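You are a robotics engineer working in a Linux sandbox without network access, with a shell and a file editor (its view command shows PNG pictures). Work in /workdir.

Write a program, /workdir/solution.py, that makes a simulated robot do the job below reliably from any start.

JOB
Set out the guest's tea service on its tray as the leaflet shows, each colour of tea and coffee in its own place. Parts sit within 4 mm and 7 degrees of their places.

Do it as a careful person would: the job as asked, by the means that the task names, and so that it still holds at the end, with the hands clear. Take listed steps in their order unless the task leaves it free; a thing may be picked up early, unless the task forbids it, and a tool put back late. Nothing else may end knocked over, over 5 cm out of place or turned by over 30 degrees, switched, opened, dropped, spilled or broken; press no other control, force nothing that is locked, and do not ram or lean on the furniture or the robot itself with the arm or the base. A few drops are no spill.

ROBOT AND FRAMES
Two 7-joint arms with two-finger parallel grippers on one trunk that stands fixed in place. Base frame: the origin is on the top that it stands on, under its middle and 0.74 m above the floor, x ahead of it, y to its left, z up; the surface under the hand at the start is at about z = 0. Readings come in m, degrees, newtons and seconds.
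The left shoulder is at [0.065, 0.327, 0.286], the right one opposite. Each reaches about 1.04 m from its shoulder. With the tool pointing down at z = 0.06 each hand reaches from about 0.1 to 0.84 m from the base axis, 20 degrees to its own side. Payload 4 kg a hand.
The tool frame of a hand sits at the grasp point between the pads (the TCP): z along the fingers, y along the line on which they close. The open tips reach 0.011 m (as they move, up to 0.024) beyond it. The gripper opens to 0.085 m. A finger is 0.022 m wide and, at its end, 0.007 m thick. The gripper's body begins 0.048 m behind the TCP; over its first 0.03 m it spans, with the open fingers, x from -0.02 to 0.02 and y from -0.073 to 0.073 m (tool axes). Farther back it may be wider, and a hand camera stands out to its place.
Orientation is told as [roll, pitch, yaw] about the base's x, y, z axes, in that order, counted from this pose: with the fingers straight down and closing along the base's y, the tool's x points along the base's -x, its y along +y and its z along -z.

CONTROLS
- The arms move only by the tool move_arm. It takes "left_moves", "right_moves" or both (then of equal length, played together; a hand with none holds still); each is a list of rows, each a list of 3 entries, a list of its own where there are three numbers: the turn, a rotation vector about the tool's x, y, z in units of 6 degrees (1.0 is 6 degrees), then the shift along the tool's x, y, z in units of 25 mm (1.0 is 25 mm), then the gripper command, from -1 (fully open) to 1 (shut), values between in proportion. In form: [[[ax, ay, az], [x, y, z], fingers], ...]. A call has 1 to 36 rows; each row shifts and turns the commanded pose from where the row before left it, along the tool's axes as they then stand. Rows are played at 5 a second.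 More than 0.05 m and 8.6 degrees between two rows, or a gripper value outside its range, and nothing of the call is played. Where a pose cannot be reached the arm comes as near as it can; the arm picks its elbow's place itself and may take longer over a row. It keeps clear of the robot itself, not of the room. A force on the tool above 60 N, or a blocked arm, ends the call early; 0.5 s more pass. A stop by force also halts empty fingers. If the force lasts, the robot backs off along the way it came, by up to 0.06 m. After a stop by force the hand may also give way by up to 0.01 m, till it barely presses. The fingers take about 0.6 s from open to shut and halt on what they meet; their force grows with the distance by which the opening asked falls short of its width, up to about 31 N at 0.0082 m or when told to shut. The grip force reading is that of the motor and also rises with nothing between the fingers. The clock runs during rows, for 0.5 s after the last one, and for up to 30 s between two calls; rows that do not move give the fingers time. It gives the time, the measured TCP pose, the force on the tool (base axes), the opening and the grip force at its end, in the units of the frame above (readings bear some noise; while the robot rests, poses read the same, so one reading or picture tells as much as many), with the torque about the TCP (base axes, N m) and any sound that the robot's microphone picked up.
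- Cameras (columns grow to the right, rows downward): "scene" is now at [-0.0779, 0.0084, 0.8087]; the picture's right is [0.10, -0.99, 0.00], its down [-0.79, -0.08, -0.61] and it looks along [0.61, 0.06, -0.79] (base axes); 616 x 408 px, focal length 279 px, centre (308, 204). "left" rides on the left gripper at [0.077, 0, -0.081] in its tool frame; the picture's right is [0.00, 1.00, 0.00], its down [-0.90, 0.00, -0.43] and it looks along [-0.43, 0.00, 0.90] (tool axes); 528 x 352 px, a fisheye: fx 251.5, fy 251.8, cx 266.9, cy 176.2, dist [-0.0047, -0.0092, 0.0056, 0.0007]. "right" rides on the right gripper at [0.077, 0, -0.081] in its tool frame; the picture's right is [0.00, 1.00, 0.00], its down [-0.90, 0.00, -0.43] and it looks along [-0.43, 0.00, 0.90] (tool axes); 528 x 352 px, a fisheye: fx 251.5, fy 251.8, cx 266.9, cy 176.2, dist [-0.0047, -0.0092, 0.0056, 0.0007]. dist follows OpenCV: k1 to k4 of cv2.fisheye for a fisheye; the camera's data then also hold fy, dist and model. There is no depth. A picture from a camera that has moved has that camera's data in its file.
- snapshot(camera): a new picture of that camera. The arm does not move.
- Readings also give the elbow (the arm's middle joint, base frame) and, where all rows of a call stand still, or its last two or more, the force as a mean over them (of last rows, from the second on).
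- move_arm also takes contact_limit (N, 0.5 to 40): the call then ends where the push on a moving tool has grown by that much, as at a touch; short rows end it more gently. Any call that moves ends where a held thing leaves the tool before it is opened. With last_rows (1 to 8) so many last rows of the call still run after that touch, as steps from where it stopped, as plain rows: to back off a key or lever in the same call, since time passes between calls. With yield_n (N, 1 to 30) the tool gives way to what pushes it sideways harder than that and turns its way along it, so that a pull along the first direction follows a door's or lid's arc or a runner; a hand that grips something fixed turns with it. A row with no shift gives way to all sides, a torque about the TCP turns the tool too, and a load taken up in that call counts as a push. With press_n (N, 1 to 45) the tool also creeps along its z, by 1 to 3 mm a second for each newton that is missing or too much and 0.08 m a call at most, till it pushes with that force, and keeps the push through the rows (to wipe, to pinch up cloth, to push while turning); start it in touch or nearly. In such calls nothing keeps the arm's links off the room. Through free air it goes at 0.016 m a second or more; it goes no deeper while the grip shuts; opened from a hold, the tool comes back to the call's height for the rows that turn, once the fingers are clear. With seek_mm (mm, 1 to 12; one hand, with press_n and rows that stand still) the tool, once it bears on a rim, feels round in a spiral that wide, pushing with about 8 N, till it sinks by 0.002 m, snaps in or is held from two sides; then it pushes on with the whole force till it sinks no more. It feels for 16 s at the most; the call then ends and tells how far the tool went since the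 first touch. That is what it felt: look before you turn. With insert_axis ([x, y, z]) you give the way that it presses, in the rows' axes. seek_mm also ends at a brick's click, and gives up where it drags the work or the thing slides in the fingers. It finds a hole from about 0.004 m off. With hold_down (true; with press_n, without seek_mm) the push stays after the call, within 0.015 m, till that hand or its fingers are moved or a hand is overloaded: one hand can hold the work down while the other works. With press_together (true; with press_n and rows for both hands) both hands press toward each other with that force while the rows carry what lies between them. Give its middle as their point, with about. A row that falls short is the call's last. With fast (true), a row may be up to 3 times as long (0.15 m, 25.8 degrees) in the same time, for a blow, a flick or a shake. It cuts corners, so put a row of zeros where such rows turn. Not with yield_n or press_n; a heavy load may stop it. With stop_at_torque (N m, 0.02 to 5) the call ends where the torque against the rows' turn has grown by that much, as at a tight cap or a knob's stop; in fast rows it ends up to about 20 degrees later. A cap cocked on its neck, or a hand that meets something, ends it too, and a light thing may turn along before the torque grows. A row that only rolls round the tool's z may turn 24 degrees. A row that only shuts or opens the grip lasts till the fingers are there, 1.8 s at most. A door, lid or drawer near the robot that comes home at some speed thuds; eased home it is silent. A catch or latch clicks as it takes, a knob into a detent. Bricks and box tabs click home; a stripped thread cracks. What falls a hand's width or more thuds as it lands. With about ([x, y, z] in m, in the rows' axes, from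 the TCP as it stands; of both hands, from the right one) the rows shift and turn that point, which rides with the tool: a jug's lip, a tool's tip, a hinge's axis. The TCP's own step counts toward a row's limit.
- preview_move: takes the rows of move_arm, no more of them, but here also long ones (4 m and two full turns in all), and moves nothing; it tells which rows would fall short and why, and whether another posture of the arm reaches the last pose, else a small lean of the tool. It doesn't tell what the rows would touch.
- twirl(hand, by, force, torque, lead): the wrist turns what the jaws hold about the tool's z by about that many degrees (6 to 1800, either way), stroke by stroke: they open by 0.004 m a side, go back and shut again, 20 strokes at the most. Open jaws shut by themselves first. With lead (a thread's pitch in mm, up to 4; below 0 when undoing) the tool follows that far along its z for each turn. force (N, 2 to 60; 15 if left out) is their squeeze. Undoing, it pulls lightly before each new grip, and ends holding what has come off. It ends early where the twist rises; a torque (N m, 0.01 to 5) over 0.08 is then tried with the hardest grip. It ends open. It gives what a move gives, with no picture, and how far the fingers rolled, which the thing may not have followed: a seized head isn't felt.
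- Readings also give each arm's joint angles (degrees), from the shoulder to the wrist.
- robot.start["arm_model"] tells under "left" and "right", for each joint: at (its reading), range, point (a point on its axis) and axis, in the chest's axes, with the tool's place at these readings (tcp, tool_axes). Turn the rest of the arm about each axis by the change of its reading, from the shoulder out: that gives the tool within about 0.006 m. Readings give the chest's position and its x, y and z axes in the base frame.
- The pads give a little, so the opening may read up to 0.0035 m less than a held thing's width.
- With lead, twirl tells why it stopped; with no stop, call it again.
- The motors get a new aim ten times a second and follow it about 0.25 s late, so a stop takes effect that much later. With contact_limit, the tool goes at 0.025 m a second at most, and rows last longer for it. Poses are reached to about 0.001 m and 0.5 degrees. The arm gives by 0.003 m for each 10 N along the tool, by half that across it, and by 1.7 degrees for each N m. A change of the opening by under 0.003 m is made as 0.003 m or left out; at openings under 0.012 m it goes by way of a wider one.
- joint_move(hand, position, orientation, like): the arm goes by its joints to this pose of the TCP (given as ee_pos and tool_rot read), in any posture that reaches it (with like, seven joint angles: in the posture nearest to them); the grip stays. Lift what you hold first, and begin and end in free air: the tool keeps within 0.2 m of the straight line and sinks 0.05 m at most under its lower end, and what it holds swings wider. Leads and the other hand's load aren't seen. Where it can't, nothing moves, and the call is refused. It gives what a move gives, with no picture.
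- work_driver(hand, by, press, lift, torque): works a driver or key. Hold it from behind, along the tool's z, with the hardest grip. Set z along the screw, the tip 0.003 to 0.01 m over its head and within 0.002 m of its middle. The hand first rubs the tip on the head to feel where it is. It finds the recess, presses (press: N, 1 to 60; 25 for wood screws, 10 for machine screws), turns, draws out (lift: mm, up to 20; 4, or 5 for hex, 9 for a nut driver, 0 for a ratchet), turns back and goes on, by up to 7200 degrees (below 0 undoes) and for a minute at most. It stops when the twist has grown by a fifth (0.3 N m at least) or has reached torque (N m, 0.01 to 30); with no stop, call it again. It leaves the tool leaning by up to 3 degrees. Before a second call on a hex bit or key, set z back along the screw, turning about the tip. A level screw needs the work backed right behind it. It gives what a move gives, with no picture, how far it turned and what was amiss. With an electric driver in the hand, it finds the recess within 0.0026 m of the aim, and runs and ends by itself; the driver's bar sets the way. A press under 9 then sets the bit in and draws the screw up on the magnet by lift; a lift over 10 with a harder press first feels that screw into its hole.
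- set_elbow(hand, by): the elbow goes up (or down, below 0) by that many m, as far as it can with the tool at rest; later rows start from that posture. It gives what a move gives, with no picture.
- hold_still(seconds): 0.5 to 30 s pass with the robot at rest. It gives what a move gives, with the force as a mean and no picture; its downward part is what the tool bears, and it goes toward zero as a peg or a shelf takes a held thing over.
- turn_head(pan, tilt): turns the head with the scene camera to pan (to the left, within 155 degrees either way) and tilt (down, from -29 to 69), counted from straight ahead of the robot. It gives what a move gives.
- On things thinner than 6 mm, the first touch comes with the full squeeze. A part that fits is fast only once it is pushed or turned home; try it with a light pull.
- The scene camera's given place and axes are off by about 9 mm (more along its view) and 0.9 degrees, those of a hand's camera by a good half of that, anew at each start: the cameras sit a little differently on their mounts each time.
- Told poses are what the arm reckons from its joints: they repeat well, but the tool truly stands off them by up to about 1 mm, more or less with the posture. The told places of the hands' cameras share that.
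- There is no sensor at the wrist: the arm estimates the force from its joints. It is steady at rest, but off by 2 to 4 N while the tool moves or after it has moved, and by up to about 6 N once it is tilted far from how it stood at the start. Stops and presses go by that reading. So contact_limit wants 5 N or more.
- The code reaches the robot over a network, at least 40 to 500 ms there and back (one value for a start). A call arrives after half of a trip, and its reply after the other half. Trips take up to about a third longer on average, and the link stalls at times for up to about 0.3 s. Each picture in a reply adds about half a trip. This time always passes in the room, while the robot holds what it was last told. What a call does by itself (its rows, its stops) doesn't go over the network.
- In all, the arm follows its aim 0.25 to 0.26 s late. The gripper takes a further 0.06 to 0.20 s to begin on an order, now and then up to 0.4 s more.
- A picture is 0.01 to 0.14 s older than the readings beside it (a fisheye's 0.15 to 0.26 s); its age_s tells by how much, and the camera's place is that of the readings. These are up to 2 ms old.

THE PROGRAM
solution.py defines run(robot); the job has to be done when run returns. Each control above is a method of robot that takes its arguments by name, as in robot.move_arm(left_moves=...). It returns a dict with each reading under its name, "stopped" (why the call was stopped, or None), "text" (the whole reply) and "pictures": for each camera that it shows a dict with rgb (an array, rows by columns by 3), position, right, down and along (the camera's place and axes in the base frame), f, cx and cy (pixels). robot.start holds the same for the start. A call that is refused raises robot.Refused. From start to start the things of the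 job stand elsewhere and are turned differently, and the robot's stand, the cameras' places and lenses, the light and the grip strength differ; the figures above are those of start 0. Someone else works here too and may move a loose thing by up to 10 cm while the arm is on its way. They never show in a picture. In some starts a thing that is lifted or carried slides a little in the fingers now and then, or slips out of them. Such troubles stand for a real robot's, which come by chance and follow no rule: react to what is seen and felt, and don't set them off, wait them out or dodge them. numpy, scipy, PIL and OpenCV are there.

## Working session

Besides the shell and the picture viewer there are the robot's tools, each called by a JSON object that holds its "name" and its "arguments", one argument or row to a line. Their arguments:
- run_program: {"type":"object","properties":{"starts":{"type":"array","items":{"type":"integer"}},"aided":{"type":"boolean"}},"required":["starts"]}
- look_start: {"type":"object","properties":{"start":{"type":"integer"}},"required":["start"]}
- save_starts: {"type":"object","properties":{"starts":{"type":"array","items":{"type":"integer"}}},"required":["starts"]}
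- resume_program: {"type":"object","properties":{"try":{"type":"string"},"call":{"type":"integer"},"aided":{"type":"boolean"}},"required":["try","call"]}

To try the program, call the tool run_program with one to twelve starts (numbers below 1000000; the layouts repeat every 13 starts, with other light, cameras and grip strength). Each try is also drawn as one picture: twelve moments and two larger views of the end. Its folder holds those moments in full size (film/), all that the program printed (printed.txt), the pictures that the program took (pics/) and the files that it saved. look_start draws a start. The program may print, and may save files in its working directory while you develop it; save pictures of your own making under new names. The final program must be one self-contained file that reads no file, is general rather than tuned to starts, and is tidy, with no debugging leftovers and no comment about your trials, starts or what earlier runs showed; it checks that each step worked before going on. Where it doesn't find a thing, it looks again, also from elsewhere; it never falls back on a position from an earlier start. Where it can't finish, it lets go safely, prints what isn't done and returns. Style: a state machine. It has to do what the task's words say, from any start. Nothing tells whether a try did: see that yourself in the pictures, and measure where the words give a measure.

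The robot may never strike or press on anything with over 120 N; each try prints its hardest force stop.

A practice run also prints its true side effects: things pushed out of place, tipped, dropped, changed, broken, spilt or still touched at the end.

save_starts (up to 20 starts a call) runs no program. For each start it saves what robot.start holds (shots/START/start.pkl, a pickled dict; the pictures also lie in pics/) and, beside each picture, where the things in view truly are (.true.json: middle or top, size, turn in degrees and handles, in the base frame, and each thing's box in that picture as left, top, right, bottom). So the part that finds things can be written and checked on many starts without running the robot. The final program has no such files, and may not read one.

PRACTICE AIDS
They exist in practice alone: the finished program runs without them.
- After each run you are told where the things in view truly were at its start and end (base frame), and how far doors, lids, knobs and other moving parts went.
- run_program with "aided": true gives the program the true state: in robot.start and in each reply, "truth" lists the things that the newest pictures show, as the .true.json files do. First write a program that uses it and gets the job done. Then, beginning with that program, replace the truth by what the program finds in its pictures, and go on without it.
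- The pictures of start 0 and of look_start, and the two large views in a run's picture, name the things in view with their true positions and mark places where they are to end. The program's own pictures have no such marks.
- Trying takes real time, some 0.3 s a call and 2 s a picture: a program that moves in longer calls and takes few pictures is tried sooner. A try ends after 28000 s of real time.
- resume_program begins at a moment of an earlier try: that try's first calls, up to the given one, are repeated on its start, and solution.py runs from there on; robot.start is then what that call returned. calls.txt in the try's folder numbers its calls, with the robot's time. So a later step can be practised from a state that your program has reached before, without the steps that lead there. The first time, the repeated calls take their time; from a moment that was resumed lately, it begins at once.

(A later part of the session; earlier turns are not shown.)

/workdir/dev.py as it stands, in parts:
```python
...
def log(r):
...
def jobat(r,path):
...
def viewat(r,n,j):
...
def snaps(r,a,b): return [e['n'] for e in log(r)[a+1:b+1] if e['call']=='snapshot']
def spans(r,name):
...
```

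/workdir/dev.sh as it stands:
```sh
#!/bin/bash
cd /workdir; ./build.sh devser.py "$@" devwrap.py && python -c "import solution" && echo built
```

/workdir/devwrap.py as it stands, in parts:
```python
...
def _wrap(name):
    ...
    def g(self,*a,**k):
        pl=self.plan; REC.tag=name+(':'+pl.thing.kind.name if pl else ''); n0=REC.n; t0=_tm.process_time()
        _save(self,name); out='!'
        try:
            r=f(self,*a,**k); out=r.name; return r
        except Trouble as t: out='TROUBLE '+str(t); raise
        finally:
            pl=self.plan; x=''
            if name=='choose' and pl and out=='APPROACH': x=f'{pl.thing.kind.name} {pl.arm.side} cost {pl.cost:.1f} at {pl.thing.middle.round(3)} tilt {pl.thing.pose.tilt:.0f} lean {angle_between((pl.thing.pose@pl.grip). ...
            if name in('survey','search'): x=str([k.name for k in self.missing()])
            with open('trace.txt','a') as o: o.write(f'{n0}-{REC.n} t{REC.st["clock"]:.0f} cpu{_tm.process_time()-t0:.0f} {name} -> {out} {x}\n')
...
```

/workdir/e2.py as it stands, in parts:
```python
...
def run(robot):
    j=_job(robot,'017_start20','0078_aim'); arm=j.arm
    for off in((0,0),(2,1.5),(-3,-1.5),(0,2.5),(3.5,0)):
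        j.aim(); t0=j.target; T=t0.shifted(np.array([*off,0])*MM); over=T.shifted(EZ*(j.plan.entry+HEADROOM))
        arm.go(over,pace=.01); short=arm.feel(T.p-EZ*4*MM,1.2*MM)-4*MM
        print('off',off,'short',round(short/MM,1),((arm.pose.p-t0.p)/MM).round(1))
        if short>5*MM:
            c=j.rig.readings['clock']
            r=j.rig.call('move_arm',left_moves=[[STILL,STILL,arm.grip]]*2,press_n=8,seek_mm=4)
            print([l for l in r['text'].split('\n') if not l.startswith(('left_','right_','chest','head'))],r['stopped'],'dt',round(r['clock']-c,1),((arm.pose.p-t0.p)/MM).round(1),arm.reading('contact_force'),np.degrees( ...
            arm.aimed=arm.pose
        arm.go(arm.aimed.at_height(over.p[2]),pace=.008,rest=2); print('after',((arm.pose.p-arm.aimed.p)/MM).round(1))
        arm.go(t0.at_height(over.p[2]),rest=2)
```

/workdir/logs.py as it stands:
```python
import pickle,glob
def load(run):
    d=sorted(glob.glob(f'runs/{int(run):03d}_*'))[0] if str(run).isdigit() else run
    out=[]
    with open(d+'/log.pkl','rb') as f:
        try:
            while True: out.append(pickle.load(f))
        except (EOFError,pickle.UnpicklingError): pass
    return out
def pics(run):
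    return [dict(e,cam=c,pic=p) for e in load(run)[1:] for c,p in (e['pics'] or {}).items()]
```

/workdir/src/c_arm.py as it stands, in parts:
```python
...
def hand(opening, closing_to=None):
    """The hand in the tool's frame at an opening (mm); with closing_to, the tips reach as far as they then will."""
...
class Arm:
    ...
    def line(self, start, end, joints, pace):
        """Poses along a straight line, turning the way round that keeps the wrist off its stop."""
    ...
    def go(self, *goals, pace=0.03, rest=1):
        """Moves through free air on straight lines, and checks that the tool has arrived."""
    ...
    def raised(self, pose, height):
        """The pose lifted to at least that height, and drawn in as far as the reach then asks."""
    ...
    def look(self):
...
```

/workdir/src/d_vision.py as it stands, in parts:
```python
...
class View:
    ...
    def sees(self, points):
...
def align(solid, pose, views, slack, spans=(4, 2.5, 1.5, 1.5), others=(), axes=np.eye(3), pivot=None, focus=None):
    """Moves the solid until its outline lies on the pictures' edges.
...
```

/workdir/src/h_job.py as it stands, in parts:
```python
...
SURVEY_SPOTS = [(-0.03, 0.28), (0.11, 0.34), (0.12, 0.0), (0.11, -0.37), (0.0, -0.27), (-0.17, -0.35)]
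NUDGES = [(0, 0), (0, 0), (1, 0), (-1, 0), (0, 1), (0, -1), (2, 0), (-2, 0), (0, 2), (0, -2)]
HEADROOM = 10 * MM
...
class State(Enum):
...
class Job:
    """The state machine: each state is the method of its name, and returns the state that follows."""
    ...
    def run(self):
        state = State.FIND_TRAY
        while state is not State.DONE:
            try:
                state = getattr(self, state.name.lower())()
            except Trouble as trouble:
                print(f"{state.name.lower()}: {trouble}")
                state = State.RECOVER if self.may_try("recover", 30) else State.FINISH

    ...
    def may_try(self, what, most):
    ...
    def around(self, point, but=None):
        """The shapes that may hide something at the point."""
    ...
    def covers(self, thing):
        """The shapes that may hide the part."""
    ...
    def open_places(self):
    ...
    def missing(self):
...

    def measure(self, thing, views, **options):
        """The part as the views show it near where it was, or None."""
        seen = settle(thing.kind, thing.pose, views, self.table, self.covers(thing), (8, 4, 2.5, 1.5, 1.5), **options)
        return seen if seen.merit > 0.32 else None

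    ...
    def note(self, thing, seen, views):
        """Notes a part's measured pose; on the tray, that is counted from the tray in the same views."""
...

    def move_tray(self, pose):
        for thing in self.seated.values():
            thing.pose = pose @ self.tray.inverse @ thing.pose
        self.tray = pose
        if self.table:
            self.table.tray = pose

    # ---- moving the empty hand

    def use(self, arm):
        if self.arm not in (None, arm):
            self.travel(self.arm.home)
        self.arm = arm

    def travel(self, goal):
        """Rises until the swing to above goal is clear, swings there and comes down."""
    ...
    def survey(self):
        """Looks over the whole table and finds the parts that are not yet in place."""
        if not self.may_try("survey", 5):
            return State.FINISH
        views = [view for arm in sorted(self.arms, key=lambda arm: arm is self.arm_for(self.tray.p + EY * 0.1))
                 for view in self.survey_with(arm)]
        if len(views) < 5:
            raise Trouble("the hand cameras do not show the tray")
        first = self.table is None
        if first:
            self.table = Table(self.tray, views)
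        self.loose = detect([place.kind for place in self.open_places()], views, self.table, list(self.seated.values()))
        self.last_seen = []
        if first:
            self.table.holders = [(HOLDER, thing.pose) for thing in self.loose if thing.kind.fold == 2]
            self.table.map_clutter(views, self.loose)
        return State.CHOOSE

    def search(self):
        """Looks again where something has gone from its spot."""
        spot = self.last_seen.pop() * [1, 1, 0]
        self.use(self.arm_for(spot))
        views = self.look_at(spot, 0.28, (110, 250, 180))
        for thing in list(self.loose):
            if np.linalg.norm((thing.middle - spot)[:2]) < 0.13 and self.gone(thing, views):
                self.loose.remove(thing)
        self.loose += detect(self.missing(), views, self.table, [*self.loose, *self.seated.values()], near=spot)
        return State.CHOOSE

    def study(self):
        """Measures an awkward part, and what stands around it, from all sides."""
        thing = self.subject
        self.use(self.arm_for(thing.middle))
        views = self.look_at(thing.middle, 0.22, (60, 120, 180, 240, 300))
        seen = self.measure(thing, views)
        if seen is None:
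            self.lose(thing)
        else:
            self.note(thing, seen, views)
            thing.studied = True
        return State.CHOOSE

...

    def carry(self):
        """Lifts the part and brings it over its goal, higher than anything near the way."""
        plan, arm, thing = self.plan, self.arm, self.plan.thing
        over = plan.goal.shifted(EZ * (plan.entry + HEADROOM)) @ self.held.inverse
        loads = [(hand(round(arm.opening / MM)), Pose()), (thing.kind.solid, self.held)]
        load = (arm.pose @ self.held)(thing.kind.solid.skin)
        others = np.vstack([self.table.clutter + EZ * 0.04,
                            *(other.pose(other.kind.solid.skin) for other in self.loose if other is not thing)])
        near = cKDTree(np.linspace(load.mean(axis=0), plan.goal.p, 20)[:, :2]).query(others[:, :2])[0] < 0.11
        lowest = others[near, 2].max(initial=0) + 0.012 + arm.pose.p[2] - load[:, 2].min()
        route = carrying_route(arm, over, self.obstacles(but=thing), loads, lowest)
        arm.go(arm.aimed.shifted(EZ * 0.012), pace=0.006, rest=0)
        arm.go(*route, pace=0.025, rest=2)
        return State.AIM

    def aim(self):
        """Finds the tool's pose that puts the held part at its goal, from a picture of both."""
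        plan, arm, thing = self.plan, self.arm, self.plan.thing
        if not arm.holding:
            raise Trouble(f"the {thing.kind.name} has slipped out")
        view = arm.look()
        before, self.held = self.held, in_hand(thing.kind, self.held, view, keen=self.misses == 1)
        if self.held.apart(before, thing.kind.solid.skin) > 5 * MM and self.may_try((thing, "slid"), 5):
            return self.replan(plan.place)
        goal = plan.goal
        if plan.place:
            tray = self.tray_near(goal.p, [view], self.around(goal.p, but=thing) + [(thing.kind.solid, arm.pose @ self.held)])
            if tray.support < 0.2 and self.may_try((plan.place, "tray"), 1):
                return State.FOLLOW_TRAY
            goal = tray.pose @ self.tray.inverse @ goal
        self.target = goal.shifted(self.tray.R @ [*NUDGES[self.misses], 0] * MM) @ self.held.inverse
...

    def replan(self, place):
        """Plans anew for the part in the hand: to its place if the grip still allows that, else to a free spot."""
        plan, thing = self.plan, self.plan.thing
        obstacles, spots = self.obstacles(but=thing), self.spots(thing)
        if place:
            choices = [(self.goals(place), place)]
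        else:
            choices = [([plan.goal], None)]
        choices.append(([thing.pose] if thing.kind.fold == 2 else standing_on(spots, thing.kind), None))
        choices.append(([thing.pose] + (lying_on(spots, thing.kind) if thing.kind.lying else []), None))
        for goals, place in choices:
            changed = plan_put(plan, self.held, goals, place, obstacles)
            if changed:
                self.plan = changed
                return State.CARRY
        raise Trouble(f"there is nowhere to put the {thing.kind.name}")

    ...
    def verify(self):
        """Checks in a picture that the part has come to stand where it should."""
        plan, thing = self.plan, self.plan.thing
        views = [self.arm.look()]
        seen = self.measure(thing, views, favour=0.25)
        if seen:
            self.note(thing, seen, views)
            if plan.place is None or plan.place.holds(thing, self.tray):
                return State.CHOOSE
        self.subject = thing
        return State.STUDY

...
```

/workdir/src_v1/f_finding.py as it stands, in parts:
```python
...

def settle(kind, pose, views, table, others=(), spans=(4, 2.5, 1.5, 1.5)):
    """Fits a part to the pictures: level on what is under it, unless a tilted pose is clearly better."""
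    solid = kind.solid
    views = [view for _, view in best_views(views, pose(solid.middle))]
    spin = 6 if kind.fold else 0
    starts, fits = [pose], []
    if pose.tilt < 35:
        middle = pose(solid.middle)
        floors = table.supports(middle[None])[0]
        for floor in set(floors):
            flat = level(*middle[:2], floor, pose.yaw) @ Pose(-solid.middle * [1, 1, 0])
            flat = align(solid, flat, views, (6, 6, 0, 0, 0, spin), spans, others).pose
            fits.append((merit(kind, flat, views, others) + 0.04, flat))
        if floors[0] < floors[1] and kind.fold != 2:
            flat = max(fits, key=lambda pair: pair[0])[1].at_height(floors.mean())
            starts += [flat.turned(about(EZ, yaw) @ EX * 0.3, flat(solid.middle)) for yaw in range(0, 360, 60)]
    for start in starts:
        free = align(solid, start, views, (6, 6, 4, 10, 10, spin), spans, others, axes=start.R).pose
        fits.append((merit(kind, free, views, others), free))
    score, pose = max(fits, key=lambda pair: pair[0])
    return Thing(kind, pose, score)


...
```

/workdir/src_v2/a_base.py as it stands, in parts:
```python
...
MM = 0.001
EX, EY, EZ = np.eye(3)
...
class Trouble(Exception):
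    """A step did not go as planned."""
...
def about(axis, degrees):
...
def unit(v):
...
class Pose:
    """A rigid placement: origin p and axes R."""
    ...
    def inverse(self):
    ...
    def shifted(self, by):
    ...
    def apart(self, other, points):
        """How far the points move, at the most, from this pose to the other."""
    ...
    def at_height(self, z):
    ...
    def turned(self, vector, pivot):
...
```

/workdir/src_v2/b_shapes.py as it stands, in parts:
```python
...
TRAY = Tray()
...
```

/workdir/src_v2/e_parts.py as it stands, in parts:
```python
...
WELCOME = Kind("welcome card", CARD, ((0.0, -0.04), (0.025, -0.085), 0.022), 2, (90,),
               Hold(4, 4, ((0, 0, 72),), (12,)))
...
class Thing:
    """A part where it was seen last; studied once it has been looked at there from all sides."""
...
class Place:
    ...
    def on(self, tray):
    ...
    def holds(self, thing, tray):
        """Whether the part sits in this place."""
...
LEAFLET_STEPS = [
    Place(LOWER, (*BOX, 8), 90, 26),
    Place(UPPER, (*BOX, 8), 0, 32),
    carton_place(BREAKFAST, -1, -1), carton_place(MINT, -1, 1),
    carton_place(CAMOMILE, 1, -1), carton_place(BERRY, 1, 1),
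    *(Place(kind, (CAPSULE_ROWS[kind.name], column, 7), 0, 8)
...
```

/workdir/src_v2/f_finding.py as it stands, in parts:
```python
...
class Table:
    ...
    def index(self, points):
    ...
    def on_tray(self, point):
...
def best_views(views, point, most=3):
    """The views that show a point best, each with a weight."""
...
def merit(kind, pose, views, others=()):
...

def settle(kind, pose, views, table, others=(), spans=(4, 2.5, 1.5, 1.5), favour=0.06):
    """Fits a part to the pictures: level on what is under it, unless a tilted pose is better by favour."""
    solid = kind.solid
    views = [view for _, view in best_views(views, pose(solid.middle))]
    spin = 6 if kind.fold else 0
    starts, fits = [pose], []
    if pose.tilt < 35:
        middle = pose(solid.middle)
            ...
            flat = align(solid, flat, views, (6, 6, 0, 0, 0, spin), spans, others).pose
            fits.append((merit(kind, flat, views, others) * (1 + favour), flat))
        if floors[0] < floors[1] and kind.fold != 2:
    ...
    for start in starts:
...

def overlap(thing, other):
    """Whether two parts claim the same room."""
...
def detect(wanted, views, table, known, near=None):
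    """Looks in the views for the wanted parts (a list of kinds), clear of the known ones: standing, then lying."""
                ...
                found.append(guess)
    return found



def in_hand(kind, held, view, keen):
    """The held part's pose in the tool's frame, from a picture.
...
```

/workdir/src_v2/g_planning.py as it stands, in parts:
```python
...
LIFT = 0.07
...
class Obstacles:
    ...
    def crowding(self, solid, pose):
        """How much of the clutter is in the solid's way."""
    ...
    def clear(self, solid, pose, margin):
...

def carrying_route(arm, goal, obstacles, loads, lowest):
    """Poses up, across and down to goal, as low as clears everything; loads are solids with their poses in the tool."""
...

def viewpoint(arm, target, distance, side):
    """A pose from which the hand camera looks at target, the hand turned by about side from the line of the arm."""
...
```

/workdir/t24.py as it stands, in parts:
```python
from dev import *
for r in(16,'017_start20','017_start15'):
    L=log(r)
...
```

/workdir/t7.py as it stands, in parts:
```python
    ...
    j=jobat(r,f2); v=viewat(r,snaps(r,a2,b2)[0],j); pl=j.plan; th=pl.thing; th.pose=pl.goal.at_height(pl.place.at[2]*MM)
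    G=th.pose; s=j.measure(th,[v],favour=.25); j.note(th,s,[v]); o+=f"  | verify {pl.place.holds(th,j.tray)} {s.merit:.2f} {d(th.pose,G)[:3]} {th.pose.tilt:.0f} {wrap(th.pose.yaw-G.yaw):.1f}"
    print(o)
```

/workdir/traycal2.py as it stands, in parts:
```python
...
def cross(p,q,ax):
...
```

```bash
cd /workdir && python - <<'E'
s=open('src/h_job.py').read()
def rep(a,b,n=1):
    global s
    assert s.count(a)>=1,a
    s=s.replace(a,b) if n==0 else s.replace(a,b,n)
rep("NUDGES = [(0, 0), (0, 0), (1, 0), (-1, 0), (0, 1), (0, -1), (2, 0), (-2, 0), (0, 2), (0, -2)]",
    "NUDGES = [(0, 0), (0, 0), (1.2, 0), (-1.2, 0), (0, 0.7), (0, -0.7), (2.5, 0), (-2.5, 0), (4, 0), (-4, 0)]")
rep("            except Trouble as trouble:\n                print(f\"{state.name.lower()}","            except Exception as trouble:\n                print(f\"{state.name.lower()}")
a=s.index("    def measure(self"); b=s.index("    # ---- moving the empty hand")
s=s[:a]+'''    def measure(self, thing, views, favour=0.06):
        """The part as the views show it near where it was, or None; in doubt, a part at its place sits in it."""
        if self.table.on_tray(thing.middle):
            self.refit_tray(thing.middle, views, self.around(thing.middle))
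        others, place = self.covers(thing), self.open_places()[0]
        seen = settle(thing.kind, thing.pose, views, self.table, others, (8, 4, 2.5, 1.5, 1.5))
        if thing.kind is place.kind and np.linalg.norm((thing.pose.p - place.on(self.tray).p)[:2]) < 0.015:
            seen = max(seen, seated(place, self.tray, views, others, favour), key=lambda fit: fit.merit)
        return seen if seen.merit > 0.32 else None

    def find(self, views, near=None):
        """Adds the missing parts that the views show; the next one may already sit in its place."""
        self.loose += detect(self.missing(), views, self.table, [*self.loose, *self.seated.values()], near)
        place = self.open_places()[0]
        if self.tries[place] and place.kind in self.missing():
            thing = seated(place, self.tray, views, self.around(place.on(self.tray).p) + [(TRAY.walls, self.tray)])
            self.loose += [thing] * (thing.merit > 0.4)

    def refit_tray(self, point, views, others):
        """Fits the tray to the views around a point; tells whether they show it there."""
        fit = align(TRAY, self.tray, views, (3, 3, 0, 0, 0, 0.1), (5, 3, 1.5, 1.5), others, pivot=point, focus=point)
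        if fit.support > 0.3:
            self.move_tray(fit.pose)
        return fit.support > 0.3

    def move_tray(self, pose):
        """Notes a new pose of the tray, and of everything that goes with it."""
        shift, self.tray = pose @ self.tray.inverse, pose
        if self.table:
            for thing in [*self.loose, *self.seated.values()]:
                if self.table.on_tray(thing.middle):
                    thing.pose = shift @ thing.pose
            if self.plan and self.plan.place:
                self.plan.goal = shift @ self.plan.goal
            self.table.tray = pose

'''+s[b:]
rep('''        self.loose = detect([place.kind for place in self.open_places()], views, self.table, list(self.seated.values()))
        self.last_seen = []
''','''        self.loose, self.last_seen = [], []
        self.find(views)
''')
rep('''        self.loose += detect(self.missing(), views, self.table, [*self.loose, *self.seated.values()], near=spot)
''','''        self.find(views, near=spot)
''')
rep('''            self.note(thing, seen, views)
            thing.studied = True
''','''            thing.pose, thing.studied = seen.pose, True
''')
a=s.index("    def carry(self"); b=s.index("    def replan(self")
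s=s[:a]+'''    def carry(self):
        """Lifts the part a little, rights it if it leans, and brings it over its goal on a low way."""
        plan, arm, solid = self.plan, self.arm, self.plan.thing.kind.solid
        loads, obstacles = [(hand(round(arm.opening / MM)), Pose()), (solid, self.held)], self.obstacles(but=plan.thing)
        arm.go(arm.aimed.shifted(EZ * 0.012), pace=0.006, rest=0)
        part = arm.aimed @ self.held
        righted = arm.aimed.turned(unit(np.cross(part.R[:, 2], EZ)) * np.radians(part.tilt), part(solid.middle))
        if 5 < part.tilt < 35 and all(obstacles.clear(load, righted @ held, 2 * MM) for load, held in loads):
            arm.go(righted, rest=0)
        over = plan.goal.shifted(EZ * (plan.entry + HEADROOM)) @ self.held.inverse
        arm.go(*carrying_route(arm, over, obstacles, loads), pace=0.015, rest=2)
        return State.AIM

    def aim(self):
        """Finds the tool's pose that puts the held part at its goal, from a picture of both."""
        plan, arm, thing = self.plan, self.arm, self.plan.thing
        if not arm.holding:
            raise Trouble(f"the {thing.kind.name} has slipped out")
        view = arm.look()
        before, self.held = self.held, in_hand(thing.kind, self.held, view, keen=self.misses == 1)
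        if self.held.apart(before, thing.kind.solid.skin) > 5 * MM and self.may_try((thing, "slid"), 5):
            return self.replan(plan.place)
        others = self.around(plan.goal.p, but=thing) + [(thing.kind.solid, arm.pose @ self.held)]
        if plan.place and not self.refit_tray(plan.goal.p, [view], others) and self.may_try((plan.place, "tray"), 1):
            return State.FOLLOW_TRAY
        across, (along_pads, across_pads) = unit(arm.aimed.R[:, 1] * [1, 1, 0]), NUDGES[self.misses]
        self.target = plan.goal.shifted((np.cross(across, EZ) * along_pads + across * across_pads) * MM) @ self.held.inverse
        return State.SEAT

'''+s[b:]
a=s.index("        views = [self.arm.look()]\n        seen = self.measure(thing, views, favour=0.25)"); b=s.index("        self.subject = thing\n        return State.STUDY")
s=s[:a]+'''        seen = self.measure(thing, [self.arm.look()], favour=0.2)
        if seen and (plan.place is None or plan.place.holds(seen, self.tray)):
            thing.pose = seen.pose
            return State.CHOOSE
'''+s[b:]
open('src/h_job.py','w').write(s)

s=open('src/g_planning.py').read()
a=s.index("def carrying_route"); b=s.index("def viewpoint")
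s=s[:a]+'''def carrying_route(arm, goal, obstacles, loads):
    """Poses up, across and down to goal, as low as clears everything; loads are solids with their poses in the tool."""
    start = arm.aimed
    for height in np.arange(min(start.p[2], goal.p[2]), 0.5, 0.008):
        up, over = arm.raised(start, height), arm.raised(goal, height)
        across = [up, *arm.line(up, over, arm.joints, 0.015)[0]]
        if all(obstacles.clear(solid, pose @ held, 0.016) and not obstacles.crowding(solid, pose.shifted(-0.05 * EZ) @ held)
               for solid, held in loads for pose in across):
            return [start.at_height(min(up.p[2], start.p[2] + LIFT)), up, over,
                    goal.at_height(min(over.p[2], goal.p[2] + LIFT)), goal]
    raise Trouble("there is no free way")


'''+s[b:]
open('src/g_planning.py','w').write(s)

s=open('src/f_finding.py').read()
rep("spans=(4, 2.5, 1.5, 1.5), favour=0.06):\n    \"\"\"Fits a part to the pictures: level on what is under it, unless a tilted pose is better by favour.\"\"\"","spans=(4, 2.5, 1.5, 1.5)):\n    \"\"\"Fits a part to the pictures: level on what is under it, unless a tilted pose is clearly better.\"\"\"")
rep("* (1 + favour), flat))","* 1.06, flat))")
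rep('''def overlap(thing''','''def seated(place, tray, views, others, favour=0.06):
    """Fits a part to the pictures with its foot in its place, where it may lean a little."""
    kind, fits = place.kind, []
    views = [view for _, view in best_views(views, place.on(tray).p)]
    for lean in (0, -2.5, 2.5) if kind is WELCOME else (0,):
        start = place.on(tray) @ Pose(R=about(EX, lean))
        slack = (1.2, 1.2, 0.3, 1.5, 1.5, {0: 0, 2: 0.5}.get(kind.fold, 4))
        pose = align(kind.solid, start, views, slack, (5, 3, 1.5, 1.5), others, pivot=start.p).pose
        fits.append(Thing(kind, pose, merit(kind, pose, views, others) * (1.06 + favour)))
    return max(fits, key=lambda fit: fit.merit)


def overlap(thing''')
rep("    return found\n\n\n\ndef in_hand","    return found\n\n\ndef in_hand")
open('src/f_finding.py','w').write(s)
s=open('devwrap.py').read()
rep("        finally:\n            pl=self.plan","        except Exception as t: out='CRASH '+repr(t); _tb.print_exc(); raise\n        finally:\n            pl=self.plan")
open('devwrap.py','w').write(s)
E
cat > t25.py <<'E'
from dev import *
for r in('017_start20','017_start15'):
    L=log(r)
    for (a,b,f,l) in spans(r,'verify')+spans(r,'study'):
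        j=jobat(r,f); th=j.plan.thing if 'verify' in l else j.subject; k=th.kind; V=[viewat(r,n,j) for n in snaps(r,a,b)]; t0=j.tray
        s=j.measure(th,V,.2 if 'verify' in l else .06); pl=j.open_places()[0]
        if s is None: print(l); continue
        off=pl.on(j.tray).inverse@s.pose
        print(r[-2:],l.split()[3],k.name[:8].ljust(8),f'{s.merit:.2f}',(off.p/MM).round(1),round(off.tilt,1),round(off.yaw,1),pl.holds(s,j.tray),'tray',((j.tray(t0.inverse(th.middle))-th.middle)/MM).round(1),round(j.tray.yaw-t0.yaw,2))
    for (a,b,f,l) in spans(r,'carry'):
        j=jobat(r,f); t=time.time(); arm=j.arm; arm.aimed=arm.aimed.shifted(EZ*.012); plan=j.plan; S=plan.thing.kind.solid
        R=carrying_route(arm,plan.goal.shifted(EZ * (plan.entry + HEADROOM)) @ j.held.inverse,j.obstacles(but=plan.thing),[(hand(round(arm.opening / MM)), Pose()), (S, j.held)])
        print(j.plan.thing.kind.name[:6],round(max((P@j.held)(S.skin)[:,2].min() for P in R)/MM),round(time.time()-t,1),end='; ')
    print()
E
python t25.py
```

```text
20 verify lower di 1.05 [-0.1 -0.5  0. ] 0.4 0.0 True tray [-0.5  0.3  0. ] 0.04
20 verify upper di 0.67 [-0.6 -0.8  0. ] 0.6 0.1 True tray [-1.   0.9  0. ] 0.02
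20 verify breakfas 0.98 [ 0.  -0.2  0.1] 0.4 0.1 True tray [-0.6  0.6  0. ] 0.0
20 verify mint tea 0.87 [ 0.  -0.1  0.1] 0.2 0.0 True tray [-0.5  0.5  0. ] 0.0
20 verify camomile 1.01 [ 0.2 -0.   0.1] 0.7 0.6 True tray [-0.9  0.8  0. ] 0.02
20 verify berry te 1.00 [-0.2  0.6  0. ] 0.7 -0.0 True tray [-0.6  0.5  0. ] -0.0
20 verify milk pot 1.12 [-0.9  0.1  0.1] 1.4 0.0 True tray [-1.2  0.7  0. ] 0.01
20 verify milk pot 1.12 [0.3 0.  0. ] 1.6 -0.0 True tray [-1.   0.7  0. ] 0.02
20 verify teal cap 0.85 [ 0.5 -0.1 -0. ] 0.9 -0.0 True tray [-0.7  0.9 -0. ] 0.04
20 verify teal cap 0.91 [ 0.  -0.5 -0. ] 0.7 0.0 True tray [-0.9  0.8  0. ] -0.01
20 verify gold cap 0.79 [ 0.4 -0.3  0. ] 0.8 0.0 True tray [-0.5  1.1  0. ] 0.01
20 verify gold cap 0.78 [ 0.6 -0.6  0. ] 0.9 0.0 True tray [-0.7  0.8 -0. ] -0.0
20 verify water bo 0.99 [ 0.8 -0.4  0. ] 0.3 0.0 True tray [-0.6  1.3  0. ] -0.01
20 verify water bo 0.94 [-0.3  1.5 -0. ] 0.2 -0.0 True tray [-0.7  0.7 -0. ] 0.01
20 verify welcome  0.93 [ 0. -0.  0.] 2.0 -0.1 True tray [-1.   0.6  0. ] 0.0
20 study welcome  0.73 [1.1 1.4 0.2] 1.1 0.1 True tray [-0.7  0.7 -0. ] 0.02
lower  52 0.1; upper  61 0.1; breakf 76 0.1; mint t 76 0.2; camomi 77 0.1; berry  76 0.1; milk p 53 0.1; milk p 61 0.1; teal c 52 0.1; teal c 52 0.1; gold c 36 0.1; gold c 37 0.1; gold c 37 0.0; water  44 0.0; water  163 0.5; welcom 157 0.3; 
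15 verify lower di 0.97 [-0.3 -0.2  0. ] 0.4 0.1 True tray [0.  0.9 0. ] 0.04
15 verify upper di 0.56 [-0.2 -0.7  0. ] 0.3 -0.0 True tray [-0.4  1.3  0. ] 0.04
15 verify breakfas 0.93 [ 0.1 -0.2  0.1] 0.2 -0.2 True tray [0.2 0.9 0. ] -0.02
15 verify mint tea 0.94 [-0.1 -0.2  0. ] 0.4 0.5 True tray [0.2 1.1 0. ] -0.0
15 verify camomile 1.04 [-0.1 -0.3  0.1] 0.4 -0.4 True tray [-0.1  1.2  0. ] 0.02
15 verify berry te 0.94 [-0.1 -0.4  0.1] 0.6 -0.2 True tray [-0.1  0.8  0. ] 0.02
15 verify milk pot 1.05 [-0.   0.   0.1] 0.9 0.0 True tray [-0.2  1.1  0. ] -0.01
15 verify milk pot 1.05 [-0.2 -0.5  0.1] 0.9 -0.0 True tray [-0.3  0.9  0. ] 0.01
15 verify teal cap 0.83 [ 0.8 -0.3 -0. ] 0.9 -0.0 True tray [-0.1  1.2  0. ] 0.01
15 verify teal cap 0.85 [ 0.6 -0.3 -0. ] 0.7 -0.0 True tray [-0.   1.1 -0. ] 0.01
15 verify gold cap 0.77 [ 0.3 -1.  -0. ] 0.6 0.0 True tray [ 0.  1. -0.] -0.0
330-341 t820 cpu0 study -> CHOOSE 

lower  52 0.1; upper  77 0.1; breakf 76 0.1; mint t 77 0.1; camomi 76 0.1; berry  77 0.1; milk p 60 0.1; milk p 61 0.1; teal c 53 0.1; teal c 52 0.1; gold c 45 0.1; gold c 36 0.1; 
```

```bash
cd /workdir && cat > t26.py <<'E'
from dev import *
for r in('017_start20','017_start15'):
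    L=log(r); W={}
    for (a,b,f,l) in spans(r,'verify'):
        j=jobat(r,f); V=[viewat(r,n,j) for n in snaps(r,a,b)]; th=j.plan.thing
        for pl in j.open_places()[1:]:
            p=pl.on(j.tray).p
            if np.linalg.norm(p-th.middle)>.16 or not V[0].sees(p[None]).all(): continue
            s=seated(pl,j.tray,V,j.around(p)+[(TRAY.walls,j.tray)],0.2); W.setdefault(pl.kind.name,[]).append(round(float(s.merit),2))
    for k,v in W.items(): print(r[-2:],k,sorted(v)[::-1][:8])
E
python t26.py
```

```text
20 upper divider [-0.1]
20 breakfast tea [0.26, 0.2]
20 mint tea [0.27, 0.24, 0.18]
20 camomile tea [0.19, 0.18, 0.15, -0.01]
20 berry tea [0.3, 0.12, 0.12, 0.07, 0.03]
20 milk pot [0.23, 0.15, 0.13, 0.13, 0.13, 0.09, 0.07, 0.04]
20 teal capsule [0.32, 0.31, 0.31, 0.27, 0.27, 0.27, 0.26, 0.25]
20 welcome card [0.27, 0.24, 0.18, 0.14, 0.05, 0.02, 0.0, 0.0]
20 water bottle [0.1, 0.0, -0.02]
20 saucer [0.12, 0.07, 0.07, 0.06, 0.06, 0.04]
20 cup [0.05, 0.01, 0.01, -0.0, -0.0, -0.0, -0.03]
20 gold capsule [0.3, 0.29, 0.29, 0.26, 0.26, 0.25, 0.24, 0.19]
15 upper divider [-0.1]
15 breakfast tea [0.19, 0.16]
15 mint tea [0.28, 0.13, 0.12]
15 camomile tea [0.29, 0.18, 0.11, 0.09]
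15 berry tea [0.34, 0.14, 0.12, 0.1, 0.08]
15 milk pot [0.2, 0.17, 0.15, 0.13, 0.12, 0.11, 0.09, 0.06]
15 teal capsule [0.33, 0.28, 0.27, 0.27, 0.25, 0.25, 0.25, 0.23]
15 welcome card [0.23, 0.19, 0.11, 0.1, 0.08, 0.0, -0.01]
15 water bottle [0.05, -0.01]
15 saucer [0.07, 0.07, 0.07, 0.06, 0.06, 0.04]
15 cup [0.07, 0.02, -0.0, -0.0, -0.01]
15 gold capsule [0.28, 0.27, 0.26, 0.25, 0.24, 0.24, 0.23, 0.18]
```

```bash
cd /workdir && python - <<'E'
s=open('src/h_job.py').read()
def rep(a,b,n=1):
    global s
    assert s.count(a)>=1,a
    s=s.replace(a,b,n)
rep("            seen = max(seen, seated(place, self.tray, views, others, favour), key=lambda fit: fit.merit)\n",
    "            seen = max([seen, *seated(place, self.tray, views, others, favour)], key=lambda fit: fit.merit)\n")
rep('''            thing = seated(place, self.tray, views, self.around(place.on(self.tray).p) + [(TRAY.walls, self.tray)])
            self.loose += [thing] * (thing.merit > 0.4)
''','''            self.loose += seated(place, self.tray, views, self.around(place.on(self.tray).p) + [(TRAY.walls, self.tray)])
''')
open('src/h_job.py','w').write(s)
s=open('src/f_finding.py').read()
rep('''    """Fits a part to the pictures with its foot in its place, where it may lean a little."""''','''    """The part with its foot in its place, where it may lean a little: a list of one, if the pictures show it there."""''')
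rep('''        fits.append(Thing(kind, pose, merit(kind, pose, views, others) * (1.06 + favour)))
    return max(fits, key=lambda fit: fit.merit)
''','''        fits.append((merit(kind, pose, views, others), pose))
    score, pose = max(fits, key=lambda pair: pair[0])
    return [Thing(kind, pose, score * (1.06 + favour))] if score > 0.35 else []
''')
open('src/f_finding.py','w').write(s)
E
cat > e3.py <<'E'

_op=Job.open_places
Job.open_places=lambda self:[p for p in _op(self) if not self.loose and not self.seated or LEAFLET_STEPS.index(p)>=15]
E
./dev.sh e3.py
```

```text
built
```

{"name": "run_program", "arguments": {
  "starts": [1,10],
  "aided": true
}}

```text
start 1: the program ran to its end; ended at 1002 s after 412 calls; force stops 0; side effects: none; picture: runs/019_start1/film.png
truly, at the start (base frame, m): tea tray middle [0.53, 0.365, 0.017], turned 90.0 degrees; saucer middle [0.448, 0.015, 0.019], turned 90.0 degrees; coffee cup middle [0.679, -0.079, 0.026], turned -30.0 degrees; small water bottle middle [0.245, 0.102, 0.066], turned -69.0 degrees; saucer middle [0.574, 0.015, 0.019], turned 90.0 degrees; coffee cup middle [0.723, 0.21, 0.028], turned 77.0 degrees; small water bottle middle [0.51, 0.137, 0.075], turned 90.0 degrees; welcome card middle [0.59, 0.132, 0.052], turned 90.0 degrees; lower divider middle [0.42, 0.623, 0.025], turned 90.0 degrees; upper divider middle [0.48, 0.623, 0.029], turned 90.0 degrees; breakfast tea carton middle [0.548, 0.663, 0.034], turned 90.0 degrees; mint tea carton middle [0.485, 0.711, 0.034], turned 117.0 degrees; camomile tea carton middle [0.551, 0.598, 0.034], turned 120.0 degrees; berry tea carton middle [0.467, 0.769, 0.034], turned -88.0 degrees; coffee capsule middle [0.712, 0.53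, 0.014], turned -158.0 degrees; coffee capsule middle [0.613, 0.663, 0.023], turned 90.0 degrees
truly, at the end (base frame, m): tea tray middle [0.53, 0.365, 0.017], turned 90.0 degrees; saucer middle [0.597, 0.257, 0.017], turned 120.0 degrees; coffee cup middle [0.514, 0.0, 0.031], turned -63.0 degrees; small water bottle middle [0.245, 0.102, 0.066], turned -69.0 degrees; saucer middle [0.597, 0.368, 0.017], turned 120.0 degrees; coffee cup middle [0.597, 0.265, 0.044], turned 90.0 degrees; small water bottle middle [0.51, 0.137, 0.075], turned 90.0 degrees; welcome card middle [0.59, 0.132, 0.052], turned 90.0 degrees; lower divider middle [0.42, 0.623, 0.025], turned 90.0 degrees; upper divider middle [0.48, 0.623, 0.029], turned 90.0 degrees; breakfast tea carton middle [0.548, 0.663, 0.034], turned 90.0 degrees; mint tea carton middle [0.485, 0.711, 0.034], turned 117.0 degrees; camomile tea carton middle [0.551, 0.598, 0.034], turned 120.0 degrees; berry tea carton middle [0.467, 0.769, 0.034], turned -88.0 degrees; coffee capsule middle [0.712, 0.53, 0.014], turned -158.0 degrees; coffee capsule middle [0.613, 0.663, 0.023], turned 90.0 degrees
carry: the left hand fell short: stopped in row 5 (left hand): the held thing left the tool; the commanded pose is now the measured one
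Not done: the cup is not in its place.
real s 905 cpu 126 calls 412 clock 1002.3

start 10: the program ran to its end; ended at 1385 s after 467 calls; force stops 0; side effects: caddy notes tipped; caddy notes was pushed out of place; picture: runs/019_start10/film.png
truly, at the start (base frame, m): tea tray middle [0.53, 0.465, 0.017], turned 90.0 degrees; saucer middle [0.448, 0.115, 0.019], turned 90.0 degrees; coffee cup middle [0.725, 0.016, 0.022], turned -148.0 degrees; small water bottle middle [0.307, 0.194, 0.066], turned 48.0 degrees; saucer middle [0.574, 0.115, 0.019], turned 90.0 degrees; coffee cup middle [0.699, 0.225, 0.037], turned -143.0 degrees; small water bottle middle [0.51, 0.237, 0.075], turned 90.0 degrees; welcome card middle [0.59, 0.232, 0.052], turned 90.0 degrees; lower divider middle [0.42, 0.723, 0.025], turned 90.0 degrees; upper divider middle [0.48, 0.723, 0.029], turned 90.0 degrees; breakfast tea carton middle [0.533, 0.749, 0.034], turned 95.0 degrees; mint tea carton middle [0.467, 0.866, 0.034], turned -53.0 degrees; camomile tea carton middle [0.548, 0.691, 0.034], turned 90.0 degrees; berry tea carton middle [0.548, 0.835, 0.034], turned 90.0 degrees; coffee capsule middle [0.677, 0.702, 0.023], turned 160.0 degrees; coffee capsule middle [0.613, 0.763, 0.023], turned 90.0 degrees
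truly, at the end (base frame, m): tea tray middle [0.53, 0.465, 0.017], turned 90.0 degrees; saucer middle [0.596, 0.357, 0.017], turned 120.0 degrees; coffee cup middle [0.726, 0.019, 0.022], turned -149.0 degrees; small water bottle middle [0.307, 0.194, 0.066], turned 48.0 degrees; saucer middle [0.596, 0.467, 0.017], turned 117.0 degrees; coffee cup middle [0.596, 0.367, 0.044], turned 91.0 degrees; small water bottle middle [0.51, 0.237, 0.075], turned 90.0 degrees; welcome card middle [0.59, 0.232, 0.052], turned 90.0 degrees; lower divider middle [0.42, 0.723, 0.025], turned 90.0 degrees; upper divider middle [0.48, 0.723, 0.029], turned 90.0 degrees; breakfast tea carton middle [0.533, 0.749, 0.034], turned 95.0 degrees; mint tea carton middle [0.467, 0.866, 0.034], turned -53.0 degrees; camomile tea carton middle [0.548, 0.691, 0.034], turned 90.0 degrees; berry tea carton middle [0.548, 0.835, 0.034], turned 90.0 degrees; coffee capsule middle [0.677, 0.702, 0.023], turned 160.0 degrees; coffee capsule middle [0.613, 0.763, 0.023], turned 90.0 degrees
Not done: the cup is not in its place.
real s 1244 cpu 219 calls 467 clock 1384.5
```

```bash
cd /workdir && cut -c1-170 runs/019_start1/trace.txt; echo; cut -c1-170 runs/019_start10/trace.txt
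```

```text
0-5 t18 cpu2 find_tray -> SURVEY 
5-32 t80 cpu29 survey -> CHOOSE ['cup']
32-32 t80 cpu1 choose -> APPROACH saucer left cost 1.2 at [0.447 0.015 0.019] tilt 0 lean 0,0 
32-39 t118 cpu0 approach -> GRASP 
39-44 t127 cpu0 grasp -> CARRY 
44-47 t139 cpu0 carry -> AIM 
47-48 t139 cpu0 aim -> SEAT 
48-50 t144 cpu0 seat -> RELEASE 
50-54 t150 cpu0 release -> VERIFY 
54-55 t150 cpu0 verify -> CHOOSE 
55-55 t150 cpu0 choose -> CHOOSE 
55-55 t150 cpu1 choose -> APPROACH saucer left cost 1.2 at [0.573 0.015 0.019] tilt 0 lean 0,0 
55-63 t160 cpu0 approach -> GRASP 
63-68 t169 cpu0 grasp -> CARRY 
68-70 t172 cpu0 carry -> TROUBLE the left hand fell short: stopped in row 5 (left hand): the held thing left the tool; the commanded pose is now the measured one 
70-72 t176 cpu0 recover -> CHOOSE 
72-72 t176 cpu0 choose -> SEARCH 
72-79 t195 cpu7 search -> CHOOSE []
79-79 t195 cpu1 choose -> APPROACH saucer left cost 1.2 at [0.576 0.017 0.019] tilt 0 lean 0,0 
79-87 t214 cpu0 approach -> GRASP 
87-92 t222 cpu0 grasp -> CARRY 
92-95 t235 cpu0 carry -> AIM 
95-96 t235 cpu0 aim -> SEAT 
96-98 t240 cpu0 seat -> RELEASE 
98-102 t246 cpu0 release -> VERIFY 
102-103 t246 cpu0 verify -> CHOOSE 
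103-103 t246 cpu0 choose -> CHOOSE 
103-103 t246 cpu2 choose -> APPROACH cup left cost 0.1 at [0.723 0.208 0.028] tilt 0 lean 0,0 
103-111 t262 cpu0 approach -> GRASP 
111-114 t267 cpu0 grasp -> CARRY 
114-116 t273 cpu0 carry -> AIM 
116-117 t273 cpu0 aim -> SEAT 
117-119 t278 cpu0 seat -> RELEASE 
119-123 t284 cpu0 release -> VERIFY 
123-124 t284 cpu0 verify -> CHOOSE 
124-124 t284 cpu0 choose -> CHOOSE 
124-124 t284 cpu0 choose -> STUDY 
124-138 t316 cpu0 study -> CHOOSE 
138-138 t316 cpu0 choose -> DETOUR 
138-138 t316 cpu7 detour -> APPROACH 
138-145 t335 cpu0 approach -> GRASP 
145-148 t340 cpu0 grasp -> CARRY 
148-150 t348 cpu0 carry -> AIM 
150-151 t348 cpu0 aim -> SEAT 
151-153 t355 cpu0 seat -> RELEASE 
153-157 t361 cpu0 release -> VERIFY 
157-158 t361 cpu0 verify -> CHOOSE 
158-158 t361 cpu0 choose -> STUDY 
158-170 t390 cpu0 study -> CHOOSE 
170-170 t390 cpu0 choose -> DETOUR 
170-170 t390 cpu3 detour -> APPROACH 
170-175 t408 cpu0 approach -> CHOOSE 
175-175 t408 cpu0 choose -> SEARCH 
175-182 t429 cpu8 search -> CHOOSE []
182-182 t429 cpu0 choose -> STUDY 
182-192 t461 cpu0 study -> CHOOSE 
192-192 t461 cpu0 choose -> DETOUR 
192-192 t461 cpu3 detour -> APPROACH 
192-199 t484 cpu0 approach -> GRASP 
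199-202 t489 cpu0 grasp -> CARRY 
202-204 t492 cpu0 carry -> AIM 
204-205 t492 cpu0 aim -> SEAT 
205-207 t498 cpu0 seat -> RELEASE 
207-211 t504 cpu0 release -> VERIFY 
211-212 t504 cpu0 verify -> CHOOSE 
212-212 t504 cpu0 choose -> STUDY 
212-223 t525 cpu0 study -> CHOOSE 
223-223 t525 cpu0 choose -> DETOUR 
223-223 t525 cpu3 detour -> APPROACH 
223-230 t545 cpu0 approach -> GRASP 
230-233 t550 cpu0 grasp -> CHOOSE 
233-233 t550 cpu0 choose -> SEARCH 
233-240 t571 cpu9 search -> CHOOSE []
240-240 t571 cpu0 choose -> STUDY 
240-250 t604 cpu0 study -> CHOOSE 
250-250 t604 cpu0 choose -> DETOUR 
250-250 t604 cpu4 detour -> APPROACH 
250-258 t630 cpu0 approach -> GRASP 
258-261 t635 cpu0 grasp -> CARRY 
261-263 t638 cpu0 carry -> AIM 
263-264 t638 cpu0 aim -> SEAT 
264-266 t644 cpu0 seat -> RELEASE 
266-270 t650 cpu0 release -> VERIFY 
270-271 t650 cpu0 verify -> CHOOSE 
271-271 t650 cpu0 choose -> STUDY 
271-282 t671 cpu0 study -> CHOOSE 
282-282 t671 cpu0 choose -> DETOUR 
282-282 t671 cpu3 detour -> APPROACH 
282-289 t691 cpu0 approach -> GRASP 
289-292 t696 cpu0 grasp -> CHOOSE 
292-292 t696 cpu0 choose -> SEARCH 
292-299 t716 cpu6 search -> CHOOSE []
299-299 t716 cpu0 choose -> STUDY 
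299-309 t747 cpu0 study -> CHOOSE 
309-309 t747 cpu0 choose -> DETOUR 
309-309 t747 cpu3 detour -> APPROACH 
309-317 t772 cpu0 approach -> GRASP 
317-320 t777 cpu0 grasp -> CARRY 
320-322 t780 cpu0 carry -> AIM 
322-323 t780 cpu0 aim -> SEAT 
323-325 t786 cpu0 seat -> RELEASE 
325-329 t792 cpu0 release -> VERIFY 
329-330 t792 cpu0 verify -> CHOOSE 
330-330 t792 cpu0 choose -> STUDY 
330-341 t812 cpu0 study -> CHOOSE 
341-341 t812 cpu0 choose -> DETOUR 
341-341 t812 cpu3 detour -> APPROACH 
341-346 t830 cpu0 approach -> CHOOSE 
346-346 t830 cpu0 choose -> SEARCH 
346-353 t851 cpu7 search -> CHOOSE []
353-353 t851 cpu0 choose -> STUDY 
353-363 t882 cpu0 study -> CHOOSE 
363-363 t882 cpu0 choose -> DETOUR 
363-363 t882 cpu3 detour -> APPROACH 
363-370 t905 cpu0 approach -> GRASP 
370-373 t910 cpu0 grasp -> CARRY 
373-375 t913 cpu0 carry -> AIM 
375-376 t913 cpu0 aim -> SEAT 
376-378 t919 cpu0 seat -> RELEASE 
378-382 t925 cpu0 release -> VERIFY 
382-383 t925 cpu0 verify -> CHOOSE 
383-383 t925 cpu0 choose -> STUDY 
383-394 t946 cpu0 study -> CHOOSE 
394-394 t946 cpu0 choose -> DETOUR 
394-394 t946 cpu3 detour -> APPROACH 
394-401 t966 cpu0 approach -> GRASP 
401-404 t971 cpu0 grasp -> CHOOSE 
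404-404 t971 cpu0 choose -> SEARCH 
404-411 t992 cpu7 search -> CHOOSE []
411-411 t992 cpu0 choose -> FINISH 
411-412 t1002 cpu0 finish -> DONE 

0-5 t21 cpu2 find_tray -> SURVEY 
5-33 t91 cpu29 survey -> CHOOSE []
33-33 t91 cpu1 choose -> APPROACH saucer left cost 1.2 at [0.448 0.115 0.019] tilt 0 lean 0,0 
33-40 t132 cpu0 approach -> GRASP 
40-45 t142 cpu0 grasp -> CARRY 
45-48 t154 cpu0 carry -> AIM 
48-49 t154 cpu0 aim -> SEAT 
49-51 t160 cpu0 seat -> RELEASE 
51-55 t167 cpu0 release -> VERIFY 
55-56 t167 cpu0 verify -> CHOOSE 
56-56 t167 cpu0 choose -> CHOOSE 
56-56 t167 cpu1 choose -> APPROACH saucer left cost 1.2 at [0.574 0.115 0.019] tilt 0 lean 0,0 
56-64 t179 cpu0 approach -> GRASP 
64-69 t189 cpu0 grasp -> CARRY 
69-72 t202 cpu0 carry -> AIM 
72-73 t202 cpu0 aim -> SEAT 
73-75 t208 cpu0 seat -> RELEASE 
75-79 t214 cpu0 release -> VERIFY 
79-80 t214 cpu0 verify -> CHOOSE 
80-80 t214 cpu0 choose -> CHOOSE 
80-80 t214 cpu2 choose -> APPROACH cup left cost 0.9 at [0.699 0.226 0.037] tilt 0 lean 0,0 
80-88 t233 cpu0 approach -> GRASP 
88-91 t238 cpu0 grasp -> CARRY 
91-94 t249 cpu0 carry -> AIM 
94-95 t249 cpu0 aim -> SEAT 
95-97 t255 cpu0 seat -> RELEASE 
97-101 t262 cpu0 release -> VERIFY 
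101-102 t262 cpu0 verify -> CHOOSE 
102-102 t262 cpu0 choose -> CHOOSE 
102-102 t262 cpu0 choose -> STUDY 
102-113 t283 cpu0 study -> CHOOSE 
113-113 t283 cpu0 choose -> DETOUR 
113-113 t283 cpu3 detour -> APPROACH 
113-120 t300 cpu0 approach -> GRASP 
120-122 t305 cpu0 grasp -> CHOOSE 
122-122 t305 cpu0 choose -> SEARCH 
122-129 t319 cpu6 search -> CHOOSE []
129-129 t319 cpu1 choose -> APPROACH cup left cost 2.6 at [ 0.679 -0.143  0.028] tilt 0 lean 20,20 
129-135 t342 cpu0 approach -> CHOOSE 
135-135 t342 cpu0 choose -> SEARCH 
135-143 t374 cpu8 search -> CHOOSE []
143-143 t374 cpu2 choose -> APPROACH cup left cost 2.8 at [ 0.688 -0.136  0.037] tilt 6 lean 23,20 
143-149 t399 cpu0 approach -> CHOOSE 
149-149 t399 cpu0 choose -> SEARCH 
149-157 t429 cpu9 search -> CHOOSE []
157-157 t429 cpu0 choose -> STUDY 
157-168 t458 cpu0 study -> CHOOSE 
168-168 t458 cpu0 choose -> DETOUR 
168-168 t458 cpu3 detour -> APPROACH 
168-176 t481 cpu0 approach -> GRASP 
176-178 t486 cpu0 grasp -> CHOOSE 
178-178 t486 cpu0 choose -> SEARCH 
178-186 t508 cpu7 search -> CHOOSE []
186-186 t508 cpu1 choose -> APPROACH cup left cost 2.5 at [ 0.679 -0.143  0.028] tilt 0 lean 20,20 
186-191 t531 cpu0 approach -> CHOOSE 
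191-191 t531 cpu0 choose -> SEARCH 
191-199 t563 cpu11 search -> CHOOSE []
199-199 t563 cpu2 choose -> APPROACH cup left cost 3.0 at [ 0.687 -0.127  0.037] tilt 5 lean 24,20 
199-205 t592 cpu0 approach -> CHOOSE 
205-205 t592 cpu0 choose -> SEARCH 
205-213 t622 cpu9 search -> CHOOSE []
213-213 t622 cpu0 choose -> STUDY 
213-224 t651 cpu0 study -> CHOOSE 
224-224 t651 cpu0 choose -> DETOUR 
224-224 t651 cpu3 detour -> APPROACH 
224-233 t674 cpu0 approach -> GRASP 
233-235 t679 cpu0 grasp -> CHOOSE 
235-235 t679 cpu0 choose -> SEARCH 
235-243 t700 cpu6 search -> CHOOSE []
243-243 t700 cpu2 choose -> APPROACH cup left cost 3.7 at [ 0.684 -0.14   0.035] tilt 6 lean 23,20 
243-248 t722 cpu0 approach -> CHOOSE 
248-248 t722 cpu0 choose -> SEARCH 
248-256 t754 cpu8 search -> CHOOSE ['cup']
256-256 t754 cpu0 choose -> SURVEY 
256-284 t829 cpu9 survey -> CHOOSE []
284-284 t829 cpu0 choose -> STUDY 
284-294 t853 cpu0 study -> CHOOSE 
294-294 t853 cpu0 choose -> DETOUR 
294-294 t853 cpu3 detour -> APPROACH 
294-303 t876 cpu0 approach -> GRASP 
303-305 t881 cpu0 grasp -> CHOOSE 
305-305 t881 cpu0 choose -> SEARCH 
305-313 t902 cpu8 search -> CHOOSE []
313-313 t902 cpu2 choose -> APPROACH cup left cost 2.9 at [ 0.683 -0.139  0.035] tilt 7 lean 22,20 
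313-318 t926 cpu0 approach -> CHOOSE 
318-318 t926 cpu0 choose -> SEARCH 
318-326 t958 cpu8 search -> CHOOSE ['cup']
326-326 t958 cpu0 choose -> SURVEY 
326-354 t1034 cpu10 survey -> CHOOSE []
354-354 t1034 cpu0 choose -> STUDY 
354-364 t1058 cpu0 study -> CHOOSE 
364-364 t1058 cpu0 choose -> DETOUR 
364-364 t1058 cpu4 detour -> APPROACH 
364-373 t1083 cpu0 approach -> GRASP 
373-375 t1087 cpu0 grasp -> CHOOSE 
375-375 t1087 cpu0 choose -> SEARCH 
375-383 t1110 cpu8 search -> CHOOSE []
383-383 t1110 cpu2 choose -> APPROACH cup left cost 3.8 at [ 0.684 -0.14   0.034] tilt 8 lean 23,20 
383-388 t1134 cpu0 approach -> CHOOSE 
388-388 t1134 cpu0 choose -> SEARCH 
388-396 t1165 cpu8 search -> CHOOSE ['cup']
396-396 t1165 cpu0 choose -> SURVEY 
396-424 t1240 cpu9 survey -> CHOOSE []
424-424 t1240 cpu0 choose -> STUDY 
424-434 t1265 cpu0 study -> CHOOSE 
434-434 t1265 cpu0 choose -> DETOUR 
434-434 t1265 cpu3 detour -> APPROACH 
434-443 t1290 cpu0 approach -> GRASP 
443-445 t1294 cpu0 grasp -> CHOOSE 
445-445 t1294 cpu0 choose -> SEARCH 
445-453 t1317 cpu8 search -> CHOOSE []
453-453 t1317 cpu1 choose -> APPROACH cup left cost 2.5 at [ 0.679 -0.143  0.028] tilt 0 lean 20,20 
453-458 t1341 cpu0 approach -> CHOOSE 
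458-458 t1341 cpu0 choose -> SEARCH 
458-466 t1373 cpu8 search -> CHOOSE []
466-466 t1373 cpu0 choose -> FINISH 
466-467 t1384 cpu0 finish -> DONE 
```

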